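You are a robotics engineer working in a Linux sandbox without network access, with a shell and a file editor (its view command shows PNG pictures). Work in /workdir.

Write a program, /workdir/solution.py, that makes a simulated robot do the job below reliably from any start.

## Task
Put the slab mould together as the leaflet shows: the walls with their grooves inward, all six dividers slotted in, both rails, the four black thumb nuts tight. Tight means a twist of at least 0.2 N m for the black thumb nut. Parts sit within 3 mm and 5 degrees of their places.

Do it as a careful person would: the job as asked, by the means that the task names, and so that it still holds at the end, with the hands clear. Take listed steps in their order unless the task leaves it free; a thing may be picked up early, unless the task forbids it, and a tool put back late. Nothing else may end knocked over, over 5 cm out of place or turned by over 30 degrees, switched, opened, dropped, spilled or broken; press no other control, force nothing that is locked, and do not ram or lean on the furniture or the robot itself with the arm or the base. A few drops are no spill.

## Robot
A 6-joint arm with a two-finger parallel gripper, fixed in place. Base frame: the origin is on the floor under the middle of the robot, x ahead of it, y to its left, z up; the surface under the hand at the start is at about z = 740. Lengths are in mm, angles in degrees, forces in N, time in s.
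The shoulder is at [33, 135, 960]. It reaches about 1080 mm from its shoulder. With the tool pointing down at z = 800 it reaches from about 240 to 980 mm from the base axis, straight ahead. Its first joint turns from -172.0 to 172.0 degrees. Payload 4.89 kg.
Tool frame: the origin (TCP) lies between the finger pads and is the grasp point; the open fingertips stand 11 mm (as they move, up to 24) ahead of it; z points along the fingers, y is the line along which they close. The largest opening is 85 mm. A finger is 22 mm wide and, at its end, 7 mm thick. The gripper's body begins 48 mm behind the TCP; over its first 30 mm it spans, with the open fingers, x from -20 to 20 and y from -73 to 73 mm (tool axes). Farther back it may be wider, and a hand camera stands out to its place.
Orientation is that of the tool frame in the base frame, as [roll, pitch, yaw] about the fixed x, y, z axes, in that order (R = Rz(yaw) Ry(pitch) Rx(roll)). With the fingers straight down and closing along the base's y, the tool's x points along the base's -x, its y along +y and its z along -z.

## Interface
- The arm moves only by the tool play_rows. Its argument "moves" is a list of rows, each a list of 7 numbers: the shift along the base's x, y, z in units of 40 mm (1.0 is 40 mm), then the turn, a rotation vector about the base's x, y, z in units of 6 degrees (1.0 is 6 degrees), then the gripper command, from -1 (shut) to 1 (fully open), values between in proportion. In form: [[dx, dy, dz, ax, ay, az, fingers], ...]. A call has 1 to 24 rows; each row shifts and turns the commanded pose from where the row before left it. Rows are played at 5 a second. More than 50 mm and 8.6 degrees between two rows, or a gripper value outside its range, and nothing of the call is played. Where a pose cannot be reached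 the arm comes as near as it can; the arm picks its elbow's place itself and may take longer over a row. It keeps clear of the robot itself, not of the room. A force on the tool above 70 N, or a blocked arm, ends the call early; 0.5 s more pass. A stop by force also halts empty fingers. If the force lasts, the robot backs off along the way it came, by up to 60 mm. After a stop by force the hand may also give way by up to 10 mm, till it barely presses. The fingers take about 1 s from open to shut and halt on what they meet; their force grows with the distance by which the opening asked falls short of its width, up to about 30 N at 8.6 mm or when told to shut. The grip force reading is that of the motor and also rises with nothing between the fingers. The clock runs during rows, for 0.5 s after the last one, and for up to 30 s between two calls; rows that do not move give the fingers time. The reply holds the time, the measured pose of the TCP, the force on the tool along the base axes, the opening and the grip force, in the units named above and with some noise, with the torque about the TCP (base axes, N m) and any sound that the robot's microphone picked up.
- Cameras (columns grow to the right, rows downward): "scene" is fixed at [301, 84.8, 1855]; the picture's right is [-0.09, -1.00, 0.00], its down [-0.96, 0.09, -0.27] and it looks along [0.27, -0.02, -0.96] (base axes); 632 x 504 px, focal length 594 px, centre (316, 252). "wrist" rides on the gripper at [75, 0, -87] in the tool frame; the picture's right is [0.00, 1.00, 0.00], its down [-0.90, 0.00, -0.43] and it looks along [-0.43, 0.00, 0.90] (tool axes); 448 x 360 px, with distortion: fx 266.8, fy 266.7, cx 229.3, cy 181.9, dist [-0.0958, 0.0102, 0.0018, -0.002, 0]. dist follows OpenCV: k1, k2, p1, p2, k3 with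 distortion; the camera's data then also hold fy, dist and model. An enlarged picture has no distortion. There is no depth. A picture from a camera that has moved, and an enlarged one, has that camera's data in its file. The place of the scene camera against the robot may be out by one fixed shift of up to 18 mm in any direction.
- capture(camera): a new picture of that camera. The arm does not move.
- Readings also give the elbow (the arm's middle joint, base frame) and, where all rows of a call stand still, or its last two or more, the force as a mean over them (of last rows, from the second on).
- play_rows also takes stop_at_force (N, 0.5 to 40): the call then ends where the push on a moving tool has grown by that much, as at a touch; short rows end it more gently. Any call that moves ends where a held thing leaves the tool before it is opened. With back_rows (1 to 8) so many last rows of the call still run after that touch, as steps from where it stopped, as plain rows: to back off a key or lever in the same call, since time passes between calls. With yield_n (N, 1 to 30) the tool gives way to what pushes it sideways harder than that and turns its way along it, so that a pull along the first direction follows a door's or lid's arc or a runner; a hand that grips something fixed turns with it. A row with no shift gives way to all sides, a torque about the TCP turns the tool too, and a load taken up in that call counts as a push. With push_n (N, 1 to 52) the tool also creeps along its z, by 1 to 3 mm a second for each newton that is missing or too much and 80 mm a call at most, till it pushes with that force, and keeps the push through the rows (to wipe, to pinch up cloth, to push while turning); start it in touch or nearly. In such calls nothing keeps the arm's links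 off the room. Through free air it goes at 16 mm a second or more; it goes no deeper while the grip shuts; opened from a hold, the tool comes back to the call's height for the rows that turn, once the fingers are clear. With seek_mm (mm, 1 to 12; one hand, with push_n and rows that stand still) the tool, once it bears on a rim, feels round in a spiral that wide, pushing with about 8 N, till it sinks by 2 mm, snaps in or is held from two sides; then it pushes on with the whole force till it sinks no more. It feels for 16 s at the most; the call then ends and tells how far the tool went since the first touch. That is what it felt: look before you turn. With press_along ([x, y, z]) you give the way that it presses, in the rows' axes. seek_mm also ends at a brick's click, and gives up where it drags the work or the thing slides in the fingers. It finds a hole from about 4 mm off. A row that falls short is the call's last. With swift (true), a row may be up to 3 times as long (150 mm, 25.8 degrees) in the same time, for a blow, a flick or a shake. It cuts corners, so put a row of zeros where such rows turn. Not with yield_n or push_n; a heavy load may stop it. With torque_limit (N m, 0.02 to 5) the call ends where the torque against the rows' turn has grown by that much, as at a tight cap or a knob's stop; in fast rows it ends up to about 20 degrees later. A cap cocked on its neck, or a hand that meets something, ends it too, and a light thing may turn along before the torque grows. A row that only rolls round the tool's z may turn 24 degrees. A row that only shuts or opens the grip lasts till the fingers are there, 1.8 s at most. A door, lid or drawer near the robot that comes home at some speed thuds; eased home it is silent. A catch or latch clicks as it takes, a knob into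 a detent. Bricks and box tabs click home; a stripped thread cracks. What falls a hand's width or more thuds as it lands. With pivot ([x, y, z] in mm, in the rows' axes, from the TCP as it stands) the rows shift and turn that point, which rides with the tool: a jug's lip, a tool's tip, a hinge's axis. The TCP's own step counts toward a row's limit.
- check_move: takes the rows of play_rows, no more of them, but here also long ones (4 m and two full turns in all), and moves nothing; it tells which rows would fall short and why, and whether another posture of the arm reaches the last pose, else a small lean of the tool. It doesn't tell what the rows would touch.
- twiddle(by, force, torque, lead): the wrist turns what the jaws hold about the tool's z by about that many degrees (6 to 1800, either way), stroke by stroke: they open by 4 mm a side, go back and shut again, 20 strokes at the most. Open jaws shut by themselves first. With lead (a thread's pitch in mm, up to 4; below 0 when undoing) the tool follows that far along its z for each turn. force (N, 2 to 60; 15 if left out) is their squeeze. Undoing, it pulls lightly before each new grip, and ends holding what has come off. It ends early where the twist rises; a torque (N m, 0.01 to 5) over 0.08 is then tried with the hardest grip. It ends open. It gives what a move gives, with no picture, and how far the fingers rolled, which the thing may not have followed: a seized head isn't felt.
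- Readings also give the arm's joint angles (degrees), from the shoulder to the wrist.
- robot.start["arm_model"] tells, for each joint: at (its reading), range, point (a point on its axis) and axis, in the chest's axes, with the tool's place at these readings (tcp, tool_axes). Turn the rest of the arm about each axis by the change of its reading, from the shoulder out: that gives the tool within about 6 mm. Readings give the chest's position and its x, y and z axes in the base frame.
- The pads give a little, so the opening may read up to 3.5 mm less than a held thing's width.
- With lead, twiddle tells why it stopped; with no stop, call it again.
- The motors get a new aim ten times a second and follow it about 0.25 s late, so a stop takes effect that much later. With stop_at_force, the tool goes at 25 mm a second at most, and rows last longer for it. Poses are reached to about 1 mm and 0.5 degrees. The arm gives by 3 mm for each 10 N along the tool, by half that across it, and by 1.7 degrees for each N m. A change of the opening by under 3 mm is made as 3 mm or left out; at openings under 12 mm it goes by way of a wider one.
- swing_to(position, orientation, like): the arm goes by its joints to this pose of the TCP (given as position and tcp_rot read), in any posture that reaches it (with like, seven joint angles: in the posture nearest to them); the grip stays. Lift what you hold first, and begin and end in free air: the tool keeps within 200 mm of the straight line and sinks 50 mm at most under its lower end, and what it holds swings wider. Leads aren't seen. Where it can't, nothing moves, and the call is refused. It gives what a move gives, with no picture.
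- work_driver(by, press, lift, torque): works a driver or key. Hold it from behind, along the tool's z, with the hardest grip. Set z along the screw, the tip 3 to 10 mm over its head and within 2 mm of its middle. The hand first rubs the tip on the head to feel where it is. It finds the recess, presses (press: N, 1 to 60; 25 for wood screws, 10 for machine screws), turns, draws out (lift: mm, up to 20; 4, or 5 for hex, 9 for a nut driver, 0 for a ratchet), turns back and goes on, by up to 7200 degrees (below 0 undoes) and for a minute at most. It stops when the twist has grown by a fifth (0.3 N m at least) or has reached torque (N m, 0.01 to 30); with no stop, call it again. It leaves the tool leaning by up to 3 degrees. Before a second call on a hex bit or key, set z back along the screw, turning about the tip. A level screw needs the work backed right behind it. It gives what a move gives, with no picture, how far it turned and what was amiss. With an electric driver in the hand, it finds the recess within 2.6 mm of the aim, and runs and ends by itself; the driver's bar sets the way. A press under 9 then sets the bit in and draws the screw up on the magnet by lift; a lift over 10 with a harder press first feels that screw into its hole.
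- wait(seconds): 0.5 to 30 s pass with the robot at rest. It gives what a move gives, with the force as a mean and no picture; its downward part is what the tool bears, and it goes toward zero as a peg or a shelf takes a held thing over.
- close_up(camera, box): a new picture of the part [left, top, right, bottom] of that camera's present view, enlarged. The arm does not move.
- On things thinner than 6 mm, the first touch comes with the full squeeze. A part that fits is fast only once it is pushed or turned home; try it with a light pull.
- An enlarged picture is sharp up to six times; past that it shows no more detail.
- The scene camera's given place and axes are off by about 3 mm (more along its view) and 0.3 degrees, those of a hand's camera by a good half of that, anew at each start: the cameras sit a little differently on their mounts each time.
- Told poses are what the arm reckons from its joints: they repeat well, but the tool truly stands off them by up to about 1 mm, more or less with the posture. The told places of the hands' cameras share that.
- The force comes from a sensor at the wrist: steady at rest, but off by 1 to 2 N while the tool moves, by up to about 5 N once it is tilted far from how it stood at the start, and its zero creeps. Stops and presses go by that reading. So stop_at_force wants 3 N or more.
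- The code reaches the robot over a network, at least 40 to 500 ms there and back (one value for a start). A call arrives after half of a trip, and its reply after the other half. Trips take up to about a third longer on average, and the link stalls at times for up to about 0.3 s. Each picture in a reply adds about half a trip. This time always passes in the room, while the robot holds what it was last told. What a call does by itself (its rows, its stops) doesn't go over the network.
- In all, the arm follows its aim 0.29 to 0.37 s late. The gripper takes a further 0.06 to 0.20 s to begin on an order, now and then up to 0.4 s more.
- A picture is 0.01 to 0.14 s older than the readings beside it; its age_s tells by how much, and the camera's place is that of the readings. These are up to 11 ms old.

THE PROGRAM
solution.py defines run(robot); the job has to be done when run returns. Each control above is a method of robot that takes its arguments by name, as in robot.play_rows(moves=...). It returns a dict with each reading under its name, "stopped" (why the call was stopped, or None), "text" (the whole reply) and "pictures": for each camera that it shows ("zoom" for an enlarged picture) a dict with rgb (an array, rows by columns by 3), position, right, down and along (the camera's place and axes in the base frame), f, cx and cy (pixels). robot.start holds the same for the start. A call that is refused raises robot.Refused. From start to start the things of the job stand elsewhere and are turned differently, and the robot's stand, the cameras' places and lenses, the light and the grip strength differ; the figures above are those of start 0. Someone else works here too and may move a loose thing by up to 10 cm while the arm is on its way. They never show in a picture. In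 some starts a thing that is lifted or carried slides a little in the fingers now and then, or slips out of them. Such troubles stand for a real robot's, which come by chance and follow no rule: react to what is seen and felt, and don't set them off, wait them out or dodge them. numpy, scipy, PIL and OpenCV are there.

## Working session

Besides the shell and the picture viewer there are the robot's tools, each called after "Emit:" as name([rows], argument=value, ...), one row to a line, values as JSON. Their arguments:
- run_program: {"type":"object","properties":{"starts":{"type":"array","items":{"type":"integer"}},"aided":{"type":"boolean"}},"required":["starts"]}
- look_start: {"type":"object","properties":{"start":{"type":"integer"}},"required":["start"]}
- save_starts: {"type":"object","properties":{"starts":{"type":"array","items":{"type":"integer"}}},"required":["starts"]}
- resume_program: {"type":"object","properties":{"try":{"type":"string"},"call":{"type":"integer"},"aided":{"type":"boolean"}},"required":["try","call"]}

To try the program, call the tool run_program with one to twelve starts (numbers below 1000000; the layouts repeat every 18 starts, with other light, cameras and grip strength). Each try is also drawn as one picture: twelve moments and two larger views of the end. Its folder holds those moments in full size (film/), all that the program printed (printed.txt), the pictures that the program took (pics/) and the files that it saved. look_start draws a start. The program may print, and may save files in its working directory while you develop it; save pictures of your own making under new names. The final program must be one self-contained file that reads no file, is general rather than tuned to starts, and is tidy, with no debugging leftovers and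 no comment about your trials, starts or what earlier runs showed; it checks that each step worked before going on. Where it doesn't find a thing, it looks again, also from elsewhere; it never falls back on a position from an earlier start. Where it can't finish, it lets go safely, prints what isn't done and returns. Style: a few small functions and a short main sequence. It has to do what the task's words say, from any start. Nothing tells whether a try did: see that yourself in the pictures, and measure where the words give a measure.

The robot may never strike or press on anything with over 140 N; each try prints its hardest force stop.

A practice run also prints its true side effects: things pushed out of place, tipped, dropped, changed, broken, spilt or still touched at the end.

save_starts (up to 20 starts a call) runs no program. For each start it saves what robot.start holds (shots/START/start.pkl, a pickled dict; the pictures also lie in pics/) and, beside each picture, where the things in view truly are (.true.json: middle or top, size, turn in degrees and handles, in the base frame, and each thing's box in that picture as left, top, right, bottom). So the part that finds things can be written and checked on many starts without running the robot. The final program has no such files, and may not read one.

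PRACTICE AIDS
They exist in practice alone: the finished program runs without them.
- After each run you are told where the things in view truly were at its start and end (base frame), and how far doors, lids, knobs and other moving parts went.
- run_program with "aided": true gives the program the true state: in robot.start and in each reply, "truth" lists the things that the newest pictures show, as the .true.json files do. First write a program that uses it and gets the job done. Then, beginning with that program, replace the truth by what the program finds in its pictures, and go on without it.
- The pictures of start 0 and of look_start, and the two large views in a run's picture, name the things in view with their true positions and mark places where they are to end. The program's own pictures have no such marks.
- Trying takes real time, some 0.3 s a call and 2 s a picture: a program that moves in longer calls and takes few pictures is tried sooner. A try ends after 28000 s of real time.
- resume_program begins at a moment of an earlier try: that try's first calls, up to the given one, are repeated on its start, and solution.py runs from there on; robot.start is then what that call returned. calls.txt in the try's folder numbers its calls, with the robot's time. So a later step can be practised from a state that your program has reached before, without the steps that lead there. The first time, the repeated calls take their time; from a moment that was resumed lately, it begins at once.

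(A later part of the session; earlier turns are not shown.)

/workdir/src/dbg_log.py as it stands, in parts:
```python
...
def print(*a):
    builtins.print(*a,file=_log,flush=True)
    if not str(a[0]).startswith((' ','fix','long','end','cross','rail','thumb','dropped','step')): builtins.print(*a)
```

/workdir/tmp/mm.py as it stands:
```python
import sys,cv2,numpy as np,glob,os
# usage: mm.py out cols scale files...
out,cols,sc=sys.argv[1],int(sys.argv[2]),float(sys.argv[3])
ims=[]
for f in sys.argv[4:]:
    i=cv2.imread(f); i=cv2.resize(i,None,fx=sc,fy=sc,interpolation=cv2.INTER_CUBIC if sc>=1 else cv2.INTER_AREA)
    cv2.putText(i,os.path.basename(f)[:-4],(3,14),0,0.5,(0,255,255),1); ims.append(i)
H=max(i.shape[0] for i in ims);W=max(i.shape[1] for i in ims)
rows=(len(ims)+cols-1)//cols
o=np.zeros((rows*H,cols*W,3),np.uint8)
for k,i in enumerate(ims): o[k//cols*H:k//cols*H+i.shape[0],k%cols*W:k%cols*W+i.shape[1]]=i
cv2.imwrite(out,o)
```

```bash
cd /workdir; python3 tmp/lg.py runs/027_start13[2-7]
```

```text
== runs/027_start132
 fix2.53 fix0.23
LW 87 w23.9
   !long wall: stopped in row 4: the held thing left the tool <hunt 0 [590.6 171.4 752.8] 90 2.79 [2, 2, 2, 4]> g(r3.6,c1.7,w45,F,t0) w45.2 <toppled 25.3> <down 0 15.9 [ 0.6 -0.4 -0.4] [ 348. -110. 764.]> w23.9 h m s8 h z0.4 p0.3
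LW 317 w23.9 h m h z0.2 p-0.2
EW 372 m sd0.9 w16.0 H(0,-3.9,-0.2|0.91) m H(0.1,-4,-0.2|0.92) z0.6 p0.3
EW 432 w16.0 h M(0.3,0.23,0.75) s8 h z0 p-0.3
LD 495 m S(0.72) w4.0 h M(-0.14,-0.25,0.57) h z-0.5 p-0.1
LD 549 w4.0 H(-0.7,-4.7,-0.1|0.93) M(0.45,0.1,0.51)
   !long divider: the mould is not where it was <down 0 -6.2 [-0.1 -0.1 1.7] [390. -10. 792.]> m S(0.73) w4.0
   !long divider: stopped in row 3: the held thing left the tool <hunt 0 [391.4 -6. 762. ] 1 6.2 [1, 2, 1, 2]> w4.0 h M(-0.33,-0.78,0.71) s8 H(-0.8,-2.1,-0|0.91) z-0.9 p-0.3
CD 774 m w4.0 H(-0.1,-4.6,0|1.00) M(0.11,-0.19,0.75) H(-0.1,-4.6,0|1.00) z1.8 p-0.1
CD 833 w4.0 h M(0.12,0,0.68) h z-0.6 p0.2
CD 884 w4.0 h m h z0.9! p-0
CD 941 w4.0 h M(0.48,0.07,0.76) h z-0.4 p-0.2
R 995 w19.9 h M(-0.2,0.13,0.75) s7 h z0.8 p0
R 1053 w19.9 h M(0.15,-0.08,0.75) h z2.5! p-0.2
TN 1106 L0.89 w26.0 h M(-0.08,0.18,0.78) h z4.6! tw(0.5) tw(2.2) tw(-0.1T) p-0.2
TN 1312 w25.3 h m s8 h z5.8! tw(1.3) tw(1.7) tw(0.6T) p0.5
TN 1528 w25.6 h M(-0.3,-0.6,0.72) s6 h z5.3! tw(-0) tw(2.2) tw(0.3T) p0.1
TN 1741 w26.0 h M(0.02,-0.4,0.80) s8 h z4.7! tw(0.6) tw(1.4) tw(-0.1T) p0
   !The mould is together and its nuts are tight.
== runs/027_start133
 fix0.37
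LW 87 w24.0 h m s8 h z0.1 p0.4
LW 174 w24.0 h m h z0.3 p0.5
EW 223 m w15.9 h m h z-0.4 p0.3
EW 274 sd0.7 w15.9 h m h z0.3 p0.6
LD 328 m S(0.74) w3.9 h m s8 h z-0.4 p0.2
LD 395 w3.9 h M(-0.17,0.08,0.72) h z-0.5 p0.5
CD 446 m w3.9 h m s8 h z0.1 p0.3
CD 511 w3.9 h m s7 h z0.4 p0.5
CD 569 w3.9 h m h z0.7 p0.3
CD 620 w3.9 h m h z0.5 p0.3
R 665 w20.1 h m h z-0.2 p0.2
R 719 w20.1 h m h z0.2 p0.4
TN 774 L0.83 w24.9 h m h z5.2! tw(1.3) tw(1.8) tw(0.4T) p0.8
TN 1012 L0.83 w26.1 h m h z4.4! tw(1.3) tw(1.1) tw(-0.8T) p0.1
TN 1224 L0.78 w26.1 h M(-0.15,0.17,0.79) h z4.9! tw(2.9) tw(1.9) tw(-0.7T) p0.2
TN 1433 L0.89 w26.1 h m s8 h <rim [ 0.57 -0.5 -3.38] [3.4, -1.9, -1.5] [-0.1, -0.04, -0.02]> <seek [ 0.67 -0.9 -10.18] [3.2, -0.6, 6.0] None> z4.2! tw(1.4) tw(1) tw(0.9T) p0.3
   !The mould is together and its nuts are tight.
== runs/027_start134
 fix0.31
LW 93 w24.0 h m s8 h z0.8! p-0.1
LW 184 w24.0 H(0.1,3.2,-2.1|0.88) m h H(-0.2,2.1,-1.6|0.92) s8 h h z43.2! z0.7 p0.2
EW 278 m w16.0 h m s7 h z0.6 p0.1
EW 345 g(r0,c7.2,w16,T,t6) w16.0 h m H(0.3,-0.4,0|0.68) z-0.3 p-0.3
LD 414 m w4.0 h M(0.11,0.13,0.76) H(0.3,-2.3,0|0.90) z-1.5 p-0.3
LD 473 L0.82 w4.0 h M(-0.05,0.12,0.77) s8 h z-0.6 p-0.1
CD 538 m w4.0 h m h z1! p-0
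CD 590 w4.0 H(-0,0.5,-0|0.66) M(-0.03,0.18,0.53)
   !cross divider: the mould is not where it was <down 0 0.6 [0.2 0.5 0.1] [484. 211. 786.]> m w4.0 H(0.5,0.4,0|0.55) m h z0.3 p-0.2
CD 752 w4.0 h m s8 h z1! p0
CD 815 w4.0 H(-0.2,0.5,-0|0.61) m s6 h z0.2 p-0.2
R 876 w20.0 h m s8 h z0.7 p-0
R 940 w20.0 h M(-0.29,0.13,0.80) s6 h z-0.1 p0
TN 1003 w25.2 h m h z5! tw(2) tw(2.7) tw(1T) p-0.3
TN 1217 L0.89 w25.6 h M(0.12,0.64,0.70) s6 h z5.4! tw(1.3) tw(2) tw(0.2T) p0.3
TN 1435 L0.83 w25.6 h m h z4.9! tw(1.1) tw(1.2) tw(-1.6T) p-0.3
TN 1652 g(r6.2,c6.3,w25,F,t6) L0.68
   !thumb nut: the thumb nut is not as it was <hunt 0 [691.3 426. 748.4] 1 0.9 [1, 1, 1]> g(r6.2,c6.3,w25,F,t6) L0.76 g(r6.1,c6.3,w25,F,t6) w25.6
   !thumb nut: the thumb nut needs a better grip <down 0 0.3 [-0.3 0.1 0.3] [528. 309. 766.]> w25.6 h m h z5! tw(2.1) tw(1.7) tw(-0.8T) p-0.2
   !The mould is together and its nuts are tight.
== runs/027_start135
 fix0.26
LW 94 w24.0 h m h z0.1 p-0
LW 175 w24.0 h M(-0.34,-0.5,0.79) h z0.1 p0.2
EW 237 m L0.87 w16.0 h m s8 h z0.1 p-0.2
EW 308 sd0.6 w16.0 h m s8 h z0.1 p0.3
LD 374 m w3.8 h m s8 h z-0.1! p-0.1
LD 443 w3.8 h M(0.38,0.1,0.70) s8 h z0.8! p0.1
CD 507 m w3.8 h m h z0.2! p-0.4
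CD 567 w3.8 h M(0.11,0.11,0.80) h z0.7 p0
CD 623 w3.8 h m h z0.6 p0.1
CD 685 w3.8 h M(0.32,-0.05,0.78) h z0.8 p0.3
R 739 w19.8 h m h z0 p-0
R 787 w19.8 h M(-0.25,-0.17,0.72) s6 h z0.6 p0.5
TN 847 w25.3 h M(0.43,0.23,0.74) h z5.3! tw(1.3) tw(1.2) tw(-0.7T) p0.6
TN 1069 L0.81 w25.6 h m s8 h <rim [-0.18 -0.15 -2.27] [-0.1, -0.1, 1.0] [-0.02, -0.04, 0.02]> <seek [ 0.92 -0.35 -10.47] [0.8, -0.5, 0.8] stopped in row 5: it sank and bears again, or is held from two sides; the com> z4! tw(1) tw(3.9) tw(-0) tw(-0.1T) p-0.1
TN 1355 L0.82 w25.6 h M(-0.3,-0.61,0.69) s8 h z4.6! tw(0.5) tw(2.6) tw(1.1T) p0.1
TN 1599 L0.81 w25.3 h M(-0.02,0.17,0.67) h z4.8! tw(2.2) tw(2.8) tw(1.5T) p0.2
   !The mould is together and its nuts are tight.
== runs/027_start136
 fix0.25
LW 89 w24.1 h m h z0.4 p0.3
LW 168 w24.1 h M(0.23,0.59,0.70) h z43.2! z42.9! p45.9 p0.3
EW 224 m sd0.7 w16.0 h m h z0.4 p0.6
EW 284 g(r6,c3.8,w16,T,t12) sd0.5 g(r6.1,c3.8,w16,T,t12) w16.0 h m s8 h z-0.1 p0.2
LD 348 m S(0.71) w3.9 h m s6 h z-0.3 p-0
LD 409 w3.9 h m s7 h z-0.5 p-0
CD 467 m w3.9 h M(0.04,0.26,0.78) h z0.4 p0.3
CD 530 w3.9 h M(0.07,-0,0.76) h z0.6 p0.4
CD 584 w3.9 h m s7 h z1.2 p0.3
CD 646 w3.9 h m s8 h z-0 p0
R 709 w19.9 h M(-0.24,0.19,0.75) h z0.3 p0.4
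R 757 w19.9 h M(-0.02,-0.46,0.76) s6 h z1.6 p-0
TN 816 w25.5 h M(0.28,0.38,0.71) h z4.7! tw(2.5) tw(3.8) tw(-0.2T) p-0
TN 1035 w0.0
   !thumb nut: the fingers missed the thumb nut <hunt 0 [715.2 384.2 747.8] 1 0.92 [1, 1, 1]> w25.5 h m h z5.1! tw(1.6) tw(1.5) tw(0.1T) p0.6
TN 1324 L0.89 w25.5 h M(-0.04,-0.8,0.72) s8 h z4.5! tw(2.8) tw(3.4) tw(-0.6T) p0
TN 1543 L0.88 w25.5 h M(-0.24,-0.28,0.68) s8 h <rim [-0.62 0.28 -1.47] [0.4, -0.9, 0.5] [0.12, 0.02, 0.01]> <seek [ 0.78 0.38 -10.07] [0.5, -0.4, 0.9] stopped in row 5: it sank and bears again, or is held from two sides; the comm> z4.4! tw(1.9) tw(1.8) tw(0.5T) p0.6
   !The mould is together and its nuts are tight.
== runs/027_start137
 fix0.34
LW 88 w24.0 h m s7 H(0.5,2.8,1.9|0.88) h h z1.1 p-0.2
LW 188 w24.0 h M(0.06,-0.14,0.70) h z0.3 p-0.2
EW 255 m sd0.9 w15.9 h m h z-0.1 p0
EW 316 g(r0.1,c5.9,w16,T,t0) sd0.9 g(r0,c6,w16,T,t0) w15.9 h M(-0.31,-0.42,0.79) h z0.1 p-0.1
LD 372 m w3.9 h M(-0.42,0.39,0.73) h z0 p-0.3
LD 430 w3.9 h M(-0.02,-0.02,0.75) h z-1.1 p-0.2
CD 486 m w3.9 h m s7 h z0.3 p-0.4
CD 558 w3.9 h m h z0.5 p-0.4
CD 616 w3.9 h m s8 h z0.7 p-0.4
CD 685 w3.9 h m h z0.5 p-0.1
R 743 w20.1 h m h z0.4 p-0.1
R 798 L0.88 w20.1 h m s8 h z1.1 p-0
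TN 866 L0.86 w25.2 h m h z4.9! tw(1.4) tw(2) tw(0.6) tw(-0.1T) p0.1
TN 1155 L0.86 w25.5 h m h z4.7! tw(-1.3) tw(1.3) tw(-0.4T) p-0.1
TN 1377 L0.89 w25.5 h m h z4.8! tw(0.4) tw(3.2) tw(-0.5T) p-0.1
TN 1581 g(r6.2,c7.4,w25,F,t12) L0.89 g(r6.2,c7.4,w25,F,t12) w25.5
   !thumb nut: the thumb nut needs a better grip <down 0 -1.4 [-0.2 0.3 0.1] [515. 394. 769.]> w25.5 h m h z4.7! tw(3.1) tw(1) tw(-1.2T) p-0.3
   !The mould is together and its nuts are tight.
```

```bash
cd /workdir && python3 tmp/lg.py runs/027_start13[89] runs/027_start14?
```

```text
== runs/027_start138
 fix0.38
LW 88 w24.0 h m s8 h z0.1 p-0.2
LW 172 w24.0 h m s8 h z46.8! z46.7! p-0.2
EW 244 m sd0.7 L0.87 w16.0 h m h z0.5 p-0
EW 302 w16.0 h m h z0.3 p-0.1
LD 360 m S(0.74) w3.8 h M(0.42,-0.11,0.80) s7 h z0.1 p-0.2
LD 426 w3.8 H(-0.4,-3.5,0.2|0.92) M(-0.31,0.05,0.80) s8 H(-0.7,-3,0.2|0.92) z-1.4 p-0.4
CD 485 m w3.8 h m h z0.2 p-0.1
CD 540 w3.8 h M(0.06,-0.03,0.79) h z0.8 p-0.2
CD 594 w3.8 h M(-0.02,-0.15,0.80) s6 h z0.2! p-0.4
CD 650 w3.8 h M(0.14,0.02,0.68) h z0.9 p-0.2
R 704 w19.8 H(0.1,1.6,1.4|0.98) M(-0.1,0.14,0.74) s7 h s8 h z0.2 p-0.1
R 787 w19.8 H(0.2,2.4,1.1|0.99) M(0.21,-0.26,0.78) h s8 h z0.1 p-0
TN 864 L0.89 w25.6 h M(0.42,0.18,0.69) h z4.9! tw(0.4) tw(3) tw(1.6T) p-0.2
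TN 1066 w25.9 h M(-0.03,0.16,0.79) s8 h z4.7! tw(2.4) tw(2.4) tw(1.2T) p0
TN 1279 w25.6 h M(-0.14,0.17,0.73) h z4.9! tw(1.7) tw(3) tw(-1.3T) p0
TN 1487 w25.9 h M(-0.1,-0.37,0.72) h z4.2! tw(-2.2) tw(1) tw(-0.7T) p-0.1
   !The mould is together and its nuts are tight.
== runs/027_start139
 fix0.35
LW 94 w24.0 h m s6 h z0.1 p0.2
LW 185 w24.0 h m s8 h z0.4! p0.5
EW 263 m sd0.8 w15.9 h m h z0.3 p0.4
EW 325 sd0.9 w15.9 h M(-0.23,-0.42,0.79) s6 h z0.3! p0.4
LD 390 m w4.0 h m s6 h z-0.7 p0.3
LD 460 w4.0 H(-0.1,-3.9,-0.1|0.87) m s8 H(-0,-3.9,-0.1|0.87) z1.6! p0.2
CD 526 m w4.0 h m h z-0.5 p0.4
CD 591 w4.0 h m s8 h z0.6 p0.1
CD 655 w4.0 h m s8 h z0.4 p0.3
CD 719 w4.0 h m s8 h z-0.8 p0.3
R 784 w20.0 h m s8 h z-0.1 p0.2
R 855 w20.0 h m h s6 h z-0.1 p0.5
TN 930 L0.82 w25.2 h m s7 h z5! tw(0.3) tw(2.2) tw(0.1T) p0.7
TN 1159 L0.88 w26.0 h m s6 h z4.6! tw(1.1) tw(3.5) tw(1.6T) p-0.1
TN 1380 L0.89 w26.0 H(-1.1,-2.3,0|1.00) m s6 h <rim [ 0.09 -0.36 -2.69] [0.8, -0.4, 0.5] [0.01, 0.02, 0.01]> <seek [ 0.89 -1.16 -11.09] [0.2, -0.1, 0.2] stopped in row 5: it sank and bears again, or is held from two sides; the com> z3.4! tw(1.3) tw(1.7) tw(-0T) p0.4
TN 1595 w26.0 h M(0.18,-0.11,0.77) s8 h z4.3! tw(0.7) tw(1.9) tw(0.7T) p0.4
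   !The mould is together and its nuts are tight.
== runs/027_start140
 fix0.25
LW 95 w24.1 H(0.3,2.5,-1.6|0.86) m s8 H(0.1,2.5,-1.7|0.89) z2.2! p1.1
LW 188 w24.1 h m s7 h z0.4 p0.8
EW 260 m w15.9 H(0.1,-5.4,-0.2|0.95) m H(0.1,-5.4,-0.2|0.80) z0.7 p0.7
EW 325 g(r18.6,c3.8,w16,T,t13) sd0.8 g(r19.4,c3.8,w16,T,t13) w15.9 h M(0.03,-0.34,0.76) h z0.3 p1.1
LD 388 m w4.1 h m h z0.4 p0.8
LD 451 w4.1 h m s6 h z1.2 p0.8
CD 512 m w4.1 H(0.1,-2.5,-0|0.99) M(0.16,-0.11,0.79) H(0.1,-2.4,-0|0.99) z2.5! p0.6
CD 571 w4.1 h M(0.25,0.13,0.79) h z0.3 p0.8
CD 629 w4.1 h m s8 h z0.6 p0.9
CD 696 w4.1 h M(0.42,-0.04,0.78) s6 h z0.3 p0.8
R 760 w20.0 h M(-0.3,0.17,0.71) h z0.1 p0.6
R 811 w20.0 h M(0.29,-0.34,0.58) h z3.4! z3.3 p0.9
TN 873 L0.76 w0.0
   !thumb nut: the fingers missed the thumb nut <hunt 0 [621.3 16.5 747.9] 5 0.81 [1, 1, 1, 1]> L0.86 w24.8 h M(0.18,0.37,0.78) h z5.1! tw(5.5) tw(0.6) tw(1.1T) p0.8
TN 1167 w25.9 h M(-0.65,-0.26,0.77) s8 h z4.7! tw(1.1) tw(1.6) tw(-0T) p1
TN 1386 w25.5 h M(0.27,0.39,0.60) s8 h z5.6! tw(1.1) tw(0.5) tw(0.5T) p1.4
TN 1611 w25.9 h M(-0.95,-0.63,0.72) h z4.8! tw(2.7) tw(2) tw(0.6T) p0.5
   !The mould is together and its nuts are tight.
== runs/027_start141
 fix0.34
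LW 126 w24.1 h m h z0.4 p0.1
LW 230 w24.1 h m s6 h z0.7 p0.2
EW 310 m sd0.9 w15.9 h m s7 h z0.1 p0.4
EW 395 w15.9 h m s6 h z0.4 p0.3
LD 475 m w4.1 h m h z1.1 p0
LD 548 w4.1 h M(-0.25,-0.31,0.80) h z0.6 p-0
CD 624 m w4.1 h m s6 h z-0.3 p-0.1
CD 710 w4.1 h M(0.06,0.15,0.80) s8 h z-1.4 p-0.1
CD 793 w4.1 h m h z0.5 p0
CD 869 w4.1 h m h z0.5 p0.1
R 939 w20.0 h M(0.05,0.3,0.74) s6 h z0.4 p0.3
R 1016 w20.0 h M(-0.27,-0.13,0.78) h h z0.5 p0.2
TN 1105 w25.5 h M(-0.08,0.62,0.76) s8 h z5.4! tw(1.8) tw(1.4) tw(-0.2T) p0.5
TN 1346 g(r1.9,c4.2,w25,T,t0) g(r1.7,c4.3,w25,T,t0) w25.5 h M(0.07,-0.41,0.64) s8 h z4.8! tw(1.4) tw(0.9) tw(1.1T) p0.2
TN 1590 L0.86 w25.9 h M(0.28,-0.65,0.78) s8 h z4.8! tw(1) tw(1.9) tw(0.5T) p0.2
TN 1832 g(r6.2,c6.2,w25,F,t6) L0.89 g(r6.1,c6.2,w25,F,t6) w25.2
   !thumb nut: the thumb nut needs a better grip <down 0 0.7 [-0.5 -0.6 -0.1] [586. 60. 766.]> w25.9 h m s7 h z5.4! tw(0.5) tw(2.2) tw(0.4T) p0.5
   !The mould is together and its nuts are tight.
== runs/027_start142
 fix0.28
LW 109 w24.1 h m h z-0 p0.5
LW 198 w24.1 H(2.3,-4,3.4|1.00) m s8 H(2.1,-6.8,5.3|0.74) s7 H(2.6,-5.2,5.5|0.63) z0.6 p0.4
EW 313 m w15.9 h m s8 h z0.2 p0.6
EW 396 g(r14.9,c15,w16,F,t32) sd0.7 g(r15.2,c15,w16,F,t32) w15.9
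   !end wall: the end wall needs a better grip <down 0 -3.7 [1. 0.2 1.6] [543. 25. 785.]> w15.9 h m s6 h z-0.1 p0.4
LD 511 m w4.1 h m h z0.3 p0.4
LD 580 w4.1 h m h h z0.2! p0.3
CD 662 m w4.1 H(0.1,-2.9,-0.1|1.00) m s8 H(0.1,-2.8,-0.1|1.00) z1 p0.3
CD 742 w4.1 h M(-0.03,-0.06,0.64) h z-0.9 p0.7
CD 800 w4.1 h M(-0.11,0.07,0.66) s8 h z-0.3 p0.3
CD 873 w4.1 h M(-0.38,-0.02,0.64) s7 h z-0.5 p0.3
R 943 w20.0 h M(0.16,0.15,0.62) s8 h z0 p0.5
R 1016 w20.0 h M(0.25,0.2,0.70) s8 h z0.4 p0.5
TN 1089 L0.85 w25.5 h M(-0.21,-0.19,0.75) s6 h z4.9! tw(1.8) tw(1.4) tw(-0.8T) p0.6
TN 1323 L0.82 w25.2 h M(0.06,-0.29,0.65) h z4.7! tw(1.8) tw(1.2) tw(-0.5T) p0.7
TN 1531 w25.5 h M(0.16,-0.41,0.78) h z4.6! tw(-0.2) tw(1) tw(-1.2T) p0.4
TN 1749 L0.88 w0.0
   !thumb nut: the fingers missed the thumb nut <hunt 0 [540. 208.5 747.5] 5 0.83 [1, 1, 1, 1]> L0.83 w25.2 h M(0.48,-0.07,0.72) s6 h z4.8! tw(0.1) tw(1.7) tw(0.1T) p0.3
   !The mould is together and its nuts are tight.
== runs/027_start143
 fix0.39
LW 106 w24.1 h m h z0.5 p-0.5
LW 199 g(r20.3,c13.6,w24,F,t36) sd0.9 g(r21.3,c12.2,w24,F,t36) w24.1
   !long wall: the long wall needs a better grip <down 0 -4.8 [-0.6 -0.7 2.5] [ 364. -264. 784.]> w24.1 h M(0.02,-0.27,0.65) s8 h z0.5 p-0.6
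EW 318 m sd0.4 w15.8 h m s6 h h z0.5 p-0.2
EW 396 sd0.7 w15.8 h m s8 h z-0.5 p-0.6
LD 480 m w4.0 h M(-0.39,0.1,0.68) h z-0.3 p-0.7
LD 546 w4.0 H(0.2,-9.6,0.5|0.93) M(0.33,-0.15,0.74) H(0.3,-14,0.7|0.93) H(0.3,-14,0.7|0.93) z0.1 p-0.9
CD 620 m w4.0 h M(-0.37,0.37,0.75) s7 h z0.9 p-0.5
CD 697 w4.0 h M(0.1,-0,0.77) h z1.3 p-0.8
CD 759 w4.0 h M(-0.24,-0.01,0.80) h z1.6! p-0.4
CD 816 w4.0 h M(0.22,0.19,0.77) s8 h z2.8! p-0.4
R 889 w20.1 h M(0.21,-0.2,0.80) h z0.6 p-0.4
R 951 w20.1 h M(0.04,0.3,0.75) s6 h z0.3 p-0.8
TN 1019 w26.1 h M(0.34,0.1,0.71) h <rim [-0.11 0.17 -2.28] [0.4, 0.3, 0.4] [-0.08, 0.06, 0.01]> <seek [ 0.89 -0.63 -10.48] [1.4, -0.8, 0.9] stopped in row 5: it sank and bears again, or is held from two sides; the com> z4! tw(0.6) tw(4.4) tw(0.2) tw(0.1T) p-0.5
TN 1301 w25.7 h m h z5.2! tw(2.2) tw(2.4) tw(1.5T) p-0.3
TN 1551 L0.88 w26.1 h m h z4.8! tw(1.1) tw(0.4) tw(0.4T) p-0.6
TN 1799 w25.1 h m s8 h z4.7! tw(1.7) tw(1.8) tw(1.2T) p-0.1
   !The mould is together and its nuts are tight.
```

```bash
cd /workdir && for s in 134 136 138; do grep -m1 -B8 -A4 'lower False.* 4[0-9]\.' runs/027_start$s/log.txt; echo; done; grep -h 'lower' runs/027_start13[35]/log.txt | head -2;  ls runs/027_start132/ runs/027_start134 | grep fit | tr '\n' ' '; du -sh runs; df -h . | tail -1
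```

```text
  settle [ 0.09 -0.02  0.04 -0.19  0.04 -0.05] 4
  held [-0.09 -0.04  0.34  0.   -0.46 -0.09] 0.94 24.0 226.3
  settle [-0.18 -0.22  0.34  0.14  0.05  0.02] 2
  held [-0.18  0.1   2.06 -0.   -1.63  0.02] 0.92 24.0 233.4
  settle [-0.33 -0.21 -0.3  -0.05 -0.09  0.03] 8
  held [-0.07  0.01  0.37 -0.   -0.46 -0.02] 0.96 24.0 252.4
  settle [-0.13  0.23  0.29 -0.08 -0.18  0.03] 2
  held [-0.05  0.    0.2  -0.   -0.41 -0.02] 0.94 24.0 259.6
  lower False [ 0.11  0.82 -0.04] [ 0.25 -0.22 43.25] [0.7, 0.4, -1.8] [-0.09, -0.02, -0.03]
  lower True [-0.12 -0.36 -0.04] [-0.55 -0.32  0.65] [-1.1, 0.8, 2.5] [-0.12, -0.36, -0.01]
  press True 0.2
step end wall 278.9
  mould [ 0.48  0.03 -0.12  0.   -0.    0.13] 1.0 4

  sides [-0.75, -3.54]
  loose [  -0.03   -0.32    0.05    0.22    0.04 -179.87] [0.99] 3
  grip 20.2 0.1 24.0 True 0 [-34.   0.  -5.]
  closed 24.1 [-0.1, -0.6, 0.1] 28.0 [ 0.01  0.12  0.23 -0.46  0.04 -0.26]
  held [ 0.06 -0.03 -0.25 -0.   -0.14 -0.14] 1.0 24.1 195.2
  mould [ 0.23  0.59 -0.04 -0.    0.   -0.25] 0.7 4
  settle [ 0.12  0.18 -0.14 -0.04  0.08 -0.01] 0
  held [ 0.06 -0.01 -0.26 -0.   -0.13 -0.12] 1.0 24.1 201.1
  lower False [ 0.23 -0.36 -0.23] [-0.09 -0.22 43.16] [-1.0, -1.1, -0.4] [0.16, -0.13, 0.04]
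  lower False [ 0.2  -0.16 -0.23] [ 0.01 -0.12 42.86] [-0.1, -0.8, 0.6] [0.32, 0.01, 0.16]
  press True 45.9
  press True 0.3
step end wall 224.8

  sides [-0.48, -3.22]
  loose [  -0.15   -0.27   -0.19    0.15   -0.02 -179.87] [0.99] 3
  grip 19.8 0.1 24.0 True 0 [34.  0. -5.]
  closed 24.0 [0.2, -0.1, 0.2] 38.9 [-0.68 -0.01 -0.68 -0.48 -0.22 -0.26]
  held [-0.21  0.13  0.02  0.   -0.41 -0.28] 0.92 24.0 204.3
  mould [ 0.22 -0.32  0.06  0.    0.    0.23] 0.84 4
  settle [0.06 0.33 0.43 0.03 0.17 0.  ] 8
  held [-0.1  -0.01  0.17  0.   -0.35 -0.09] 0.97 24.0 224.6
  lower False [ 0.14  0.01 -0.23] [ 0.37 -0.17 46.83] [2.5, -0.7, -3.3] [0.04, 0.02, -0.01]
  lower False [ 0.24  0.01 -0.23] [ 0.37 -0.17 46.73] [-0.8, -0.3, 1.0] [0.08, -0.02, 0.01]
  press True -0.2
step end wall 244.0
  mould [-0.35  0.11 -0.04  0.   -0.   -0.24] 1.0 4

  lower True [-0.08  0.04  0.  ] [ 0.57 -0.03  0.09] [-0.3, 0.5, 0.9] [-0.02, -0.29, 0.04]
  lower True [-0.07 -0.17 -0.03] [0.36 0.01 0.29] [0.2, 0.5, 0.3] [-0.02, -0.39, 0.0]
fit001_base1_64.jpg fit002_base1_52.jpg fit003_endwall5_56.jpg fit004_longdivider6_50.jpg fit005_longdivider7_67.jpg fit001_endwall1_67.jpg fit002_crossdivider1_65.jpg fit003_longdivider7_52.jpg fit004_crossdivider1_54.jpg fit005_crossdivider1_59.jpg fit006_thumbnut1_67.jpg 4.1G	runs
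/dev/vda        252G  5.5G   76G   7% /
```

View /workdir/runs/027_start132/film.png

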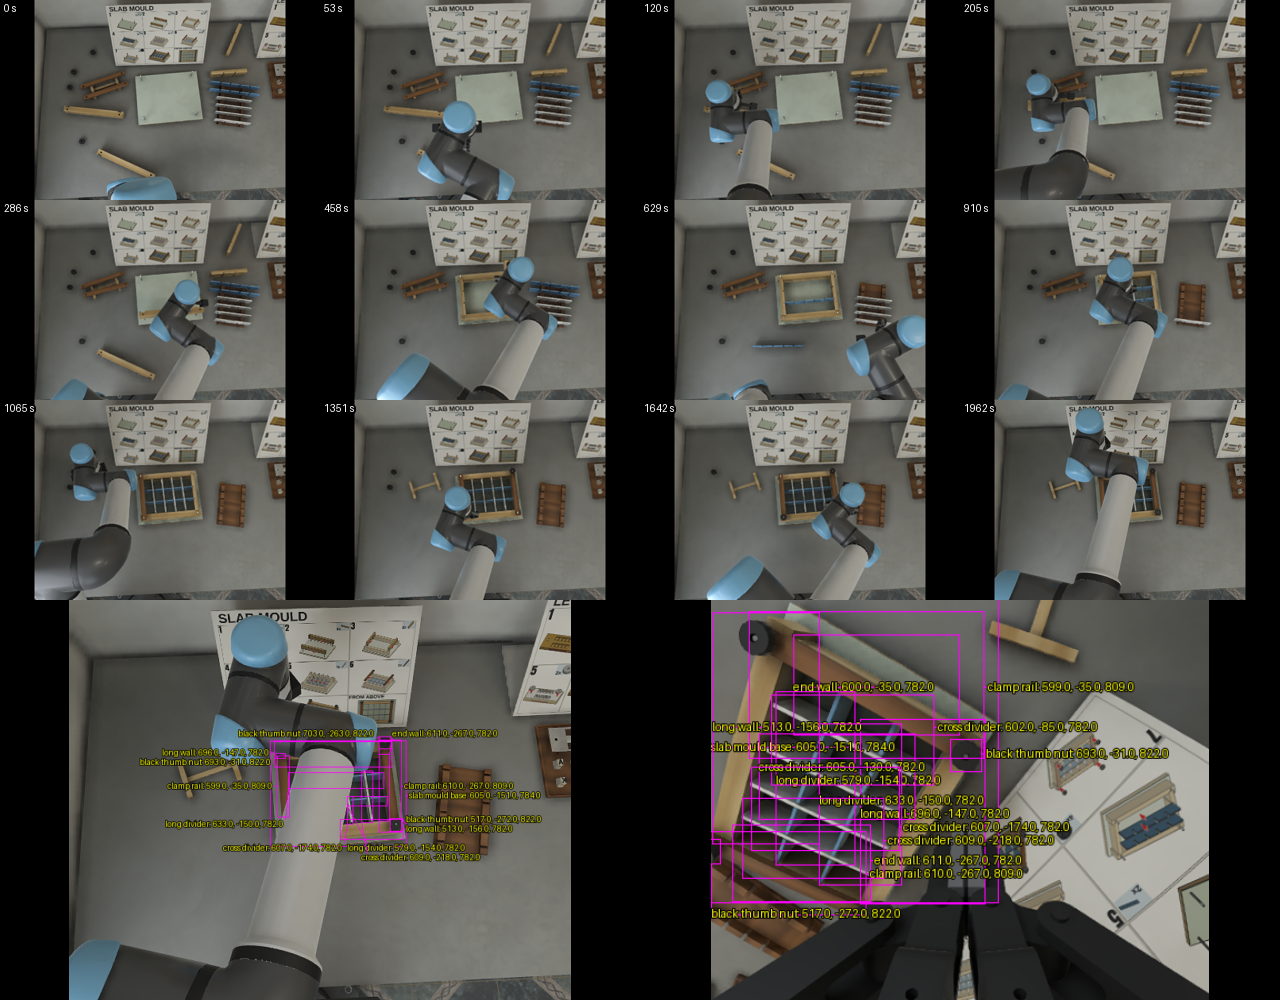

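```bash
cd /workdir && python3 tmp/mm.py tmp/a.jpg 1 0.75 runs/027_start132/fit004_longdivider6_50.jpg runs/027_start134/fit003_longdivider7_52.jpg; python3 -c "
import cv2;print(cv2.imread('/workdir/tmp/a.jpg').shape)"
```

```text
(1074, 1008, 3)
```

View /workdir/tmp/a.jpg

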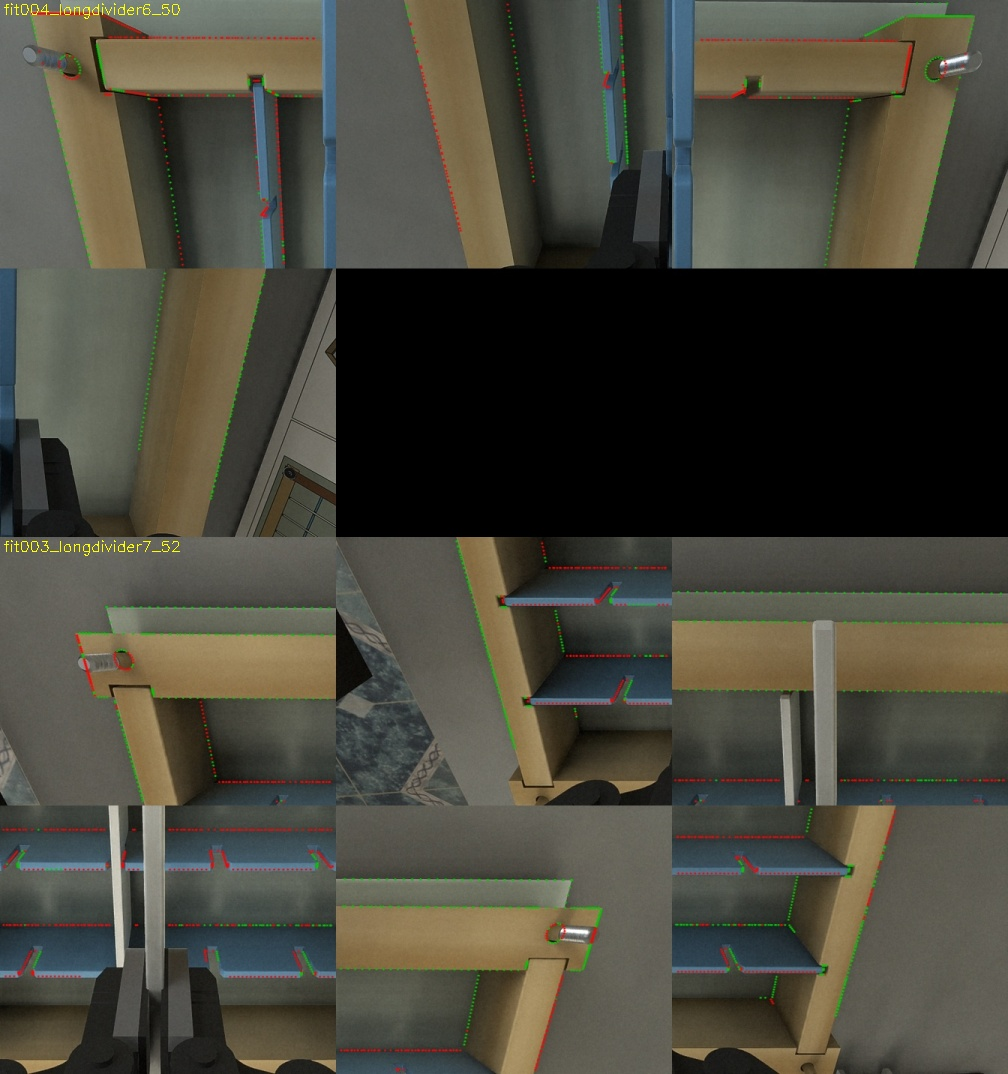

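```bash
cd /workdir && python3 tmp/mm.py tmp/a.jpg 2 0.6 runs/027_start134/fit004_crossdivider1_54.jpg runs/027_start134/fit006_thumbnut1_67.jpg runs/027_start134/fit001_endwall1_67.jpg runs/027_start142/fit00?_longwall1_6*.jpg; python3 -c "
import cv2;print(cv2.imread('/workdir/tmp/a.jpg').shape)"; grep -h held runs/027*/log.txt | awk -F']' '{print $2}' | awk '{print $1}' | sort -n | head -12 | tr '\n' ' '
```

```text
(430, 1612, 3)
  [0.2, [0.5, [0.8, [1.4, 0.55 0.61 0.63 0.66 0.68 0.71 
```

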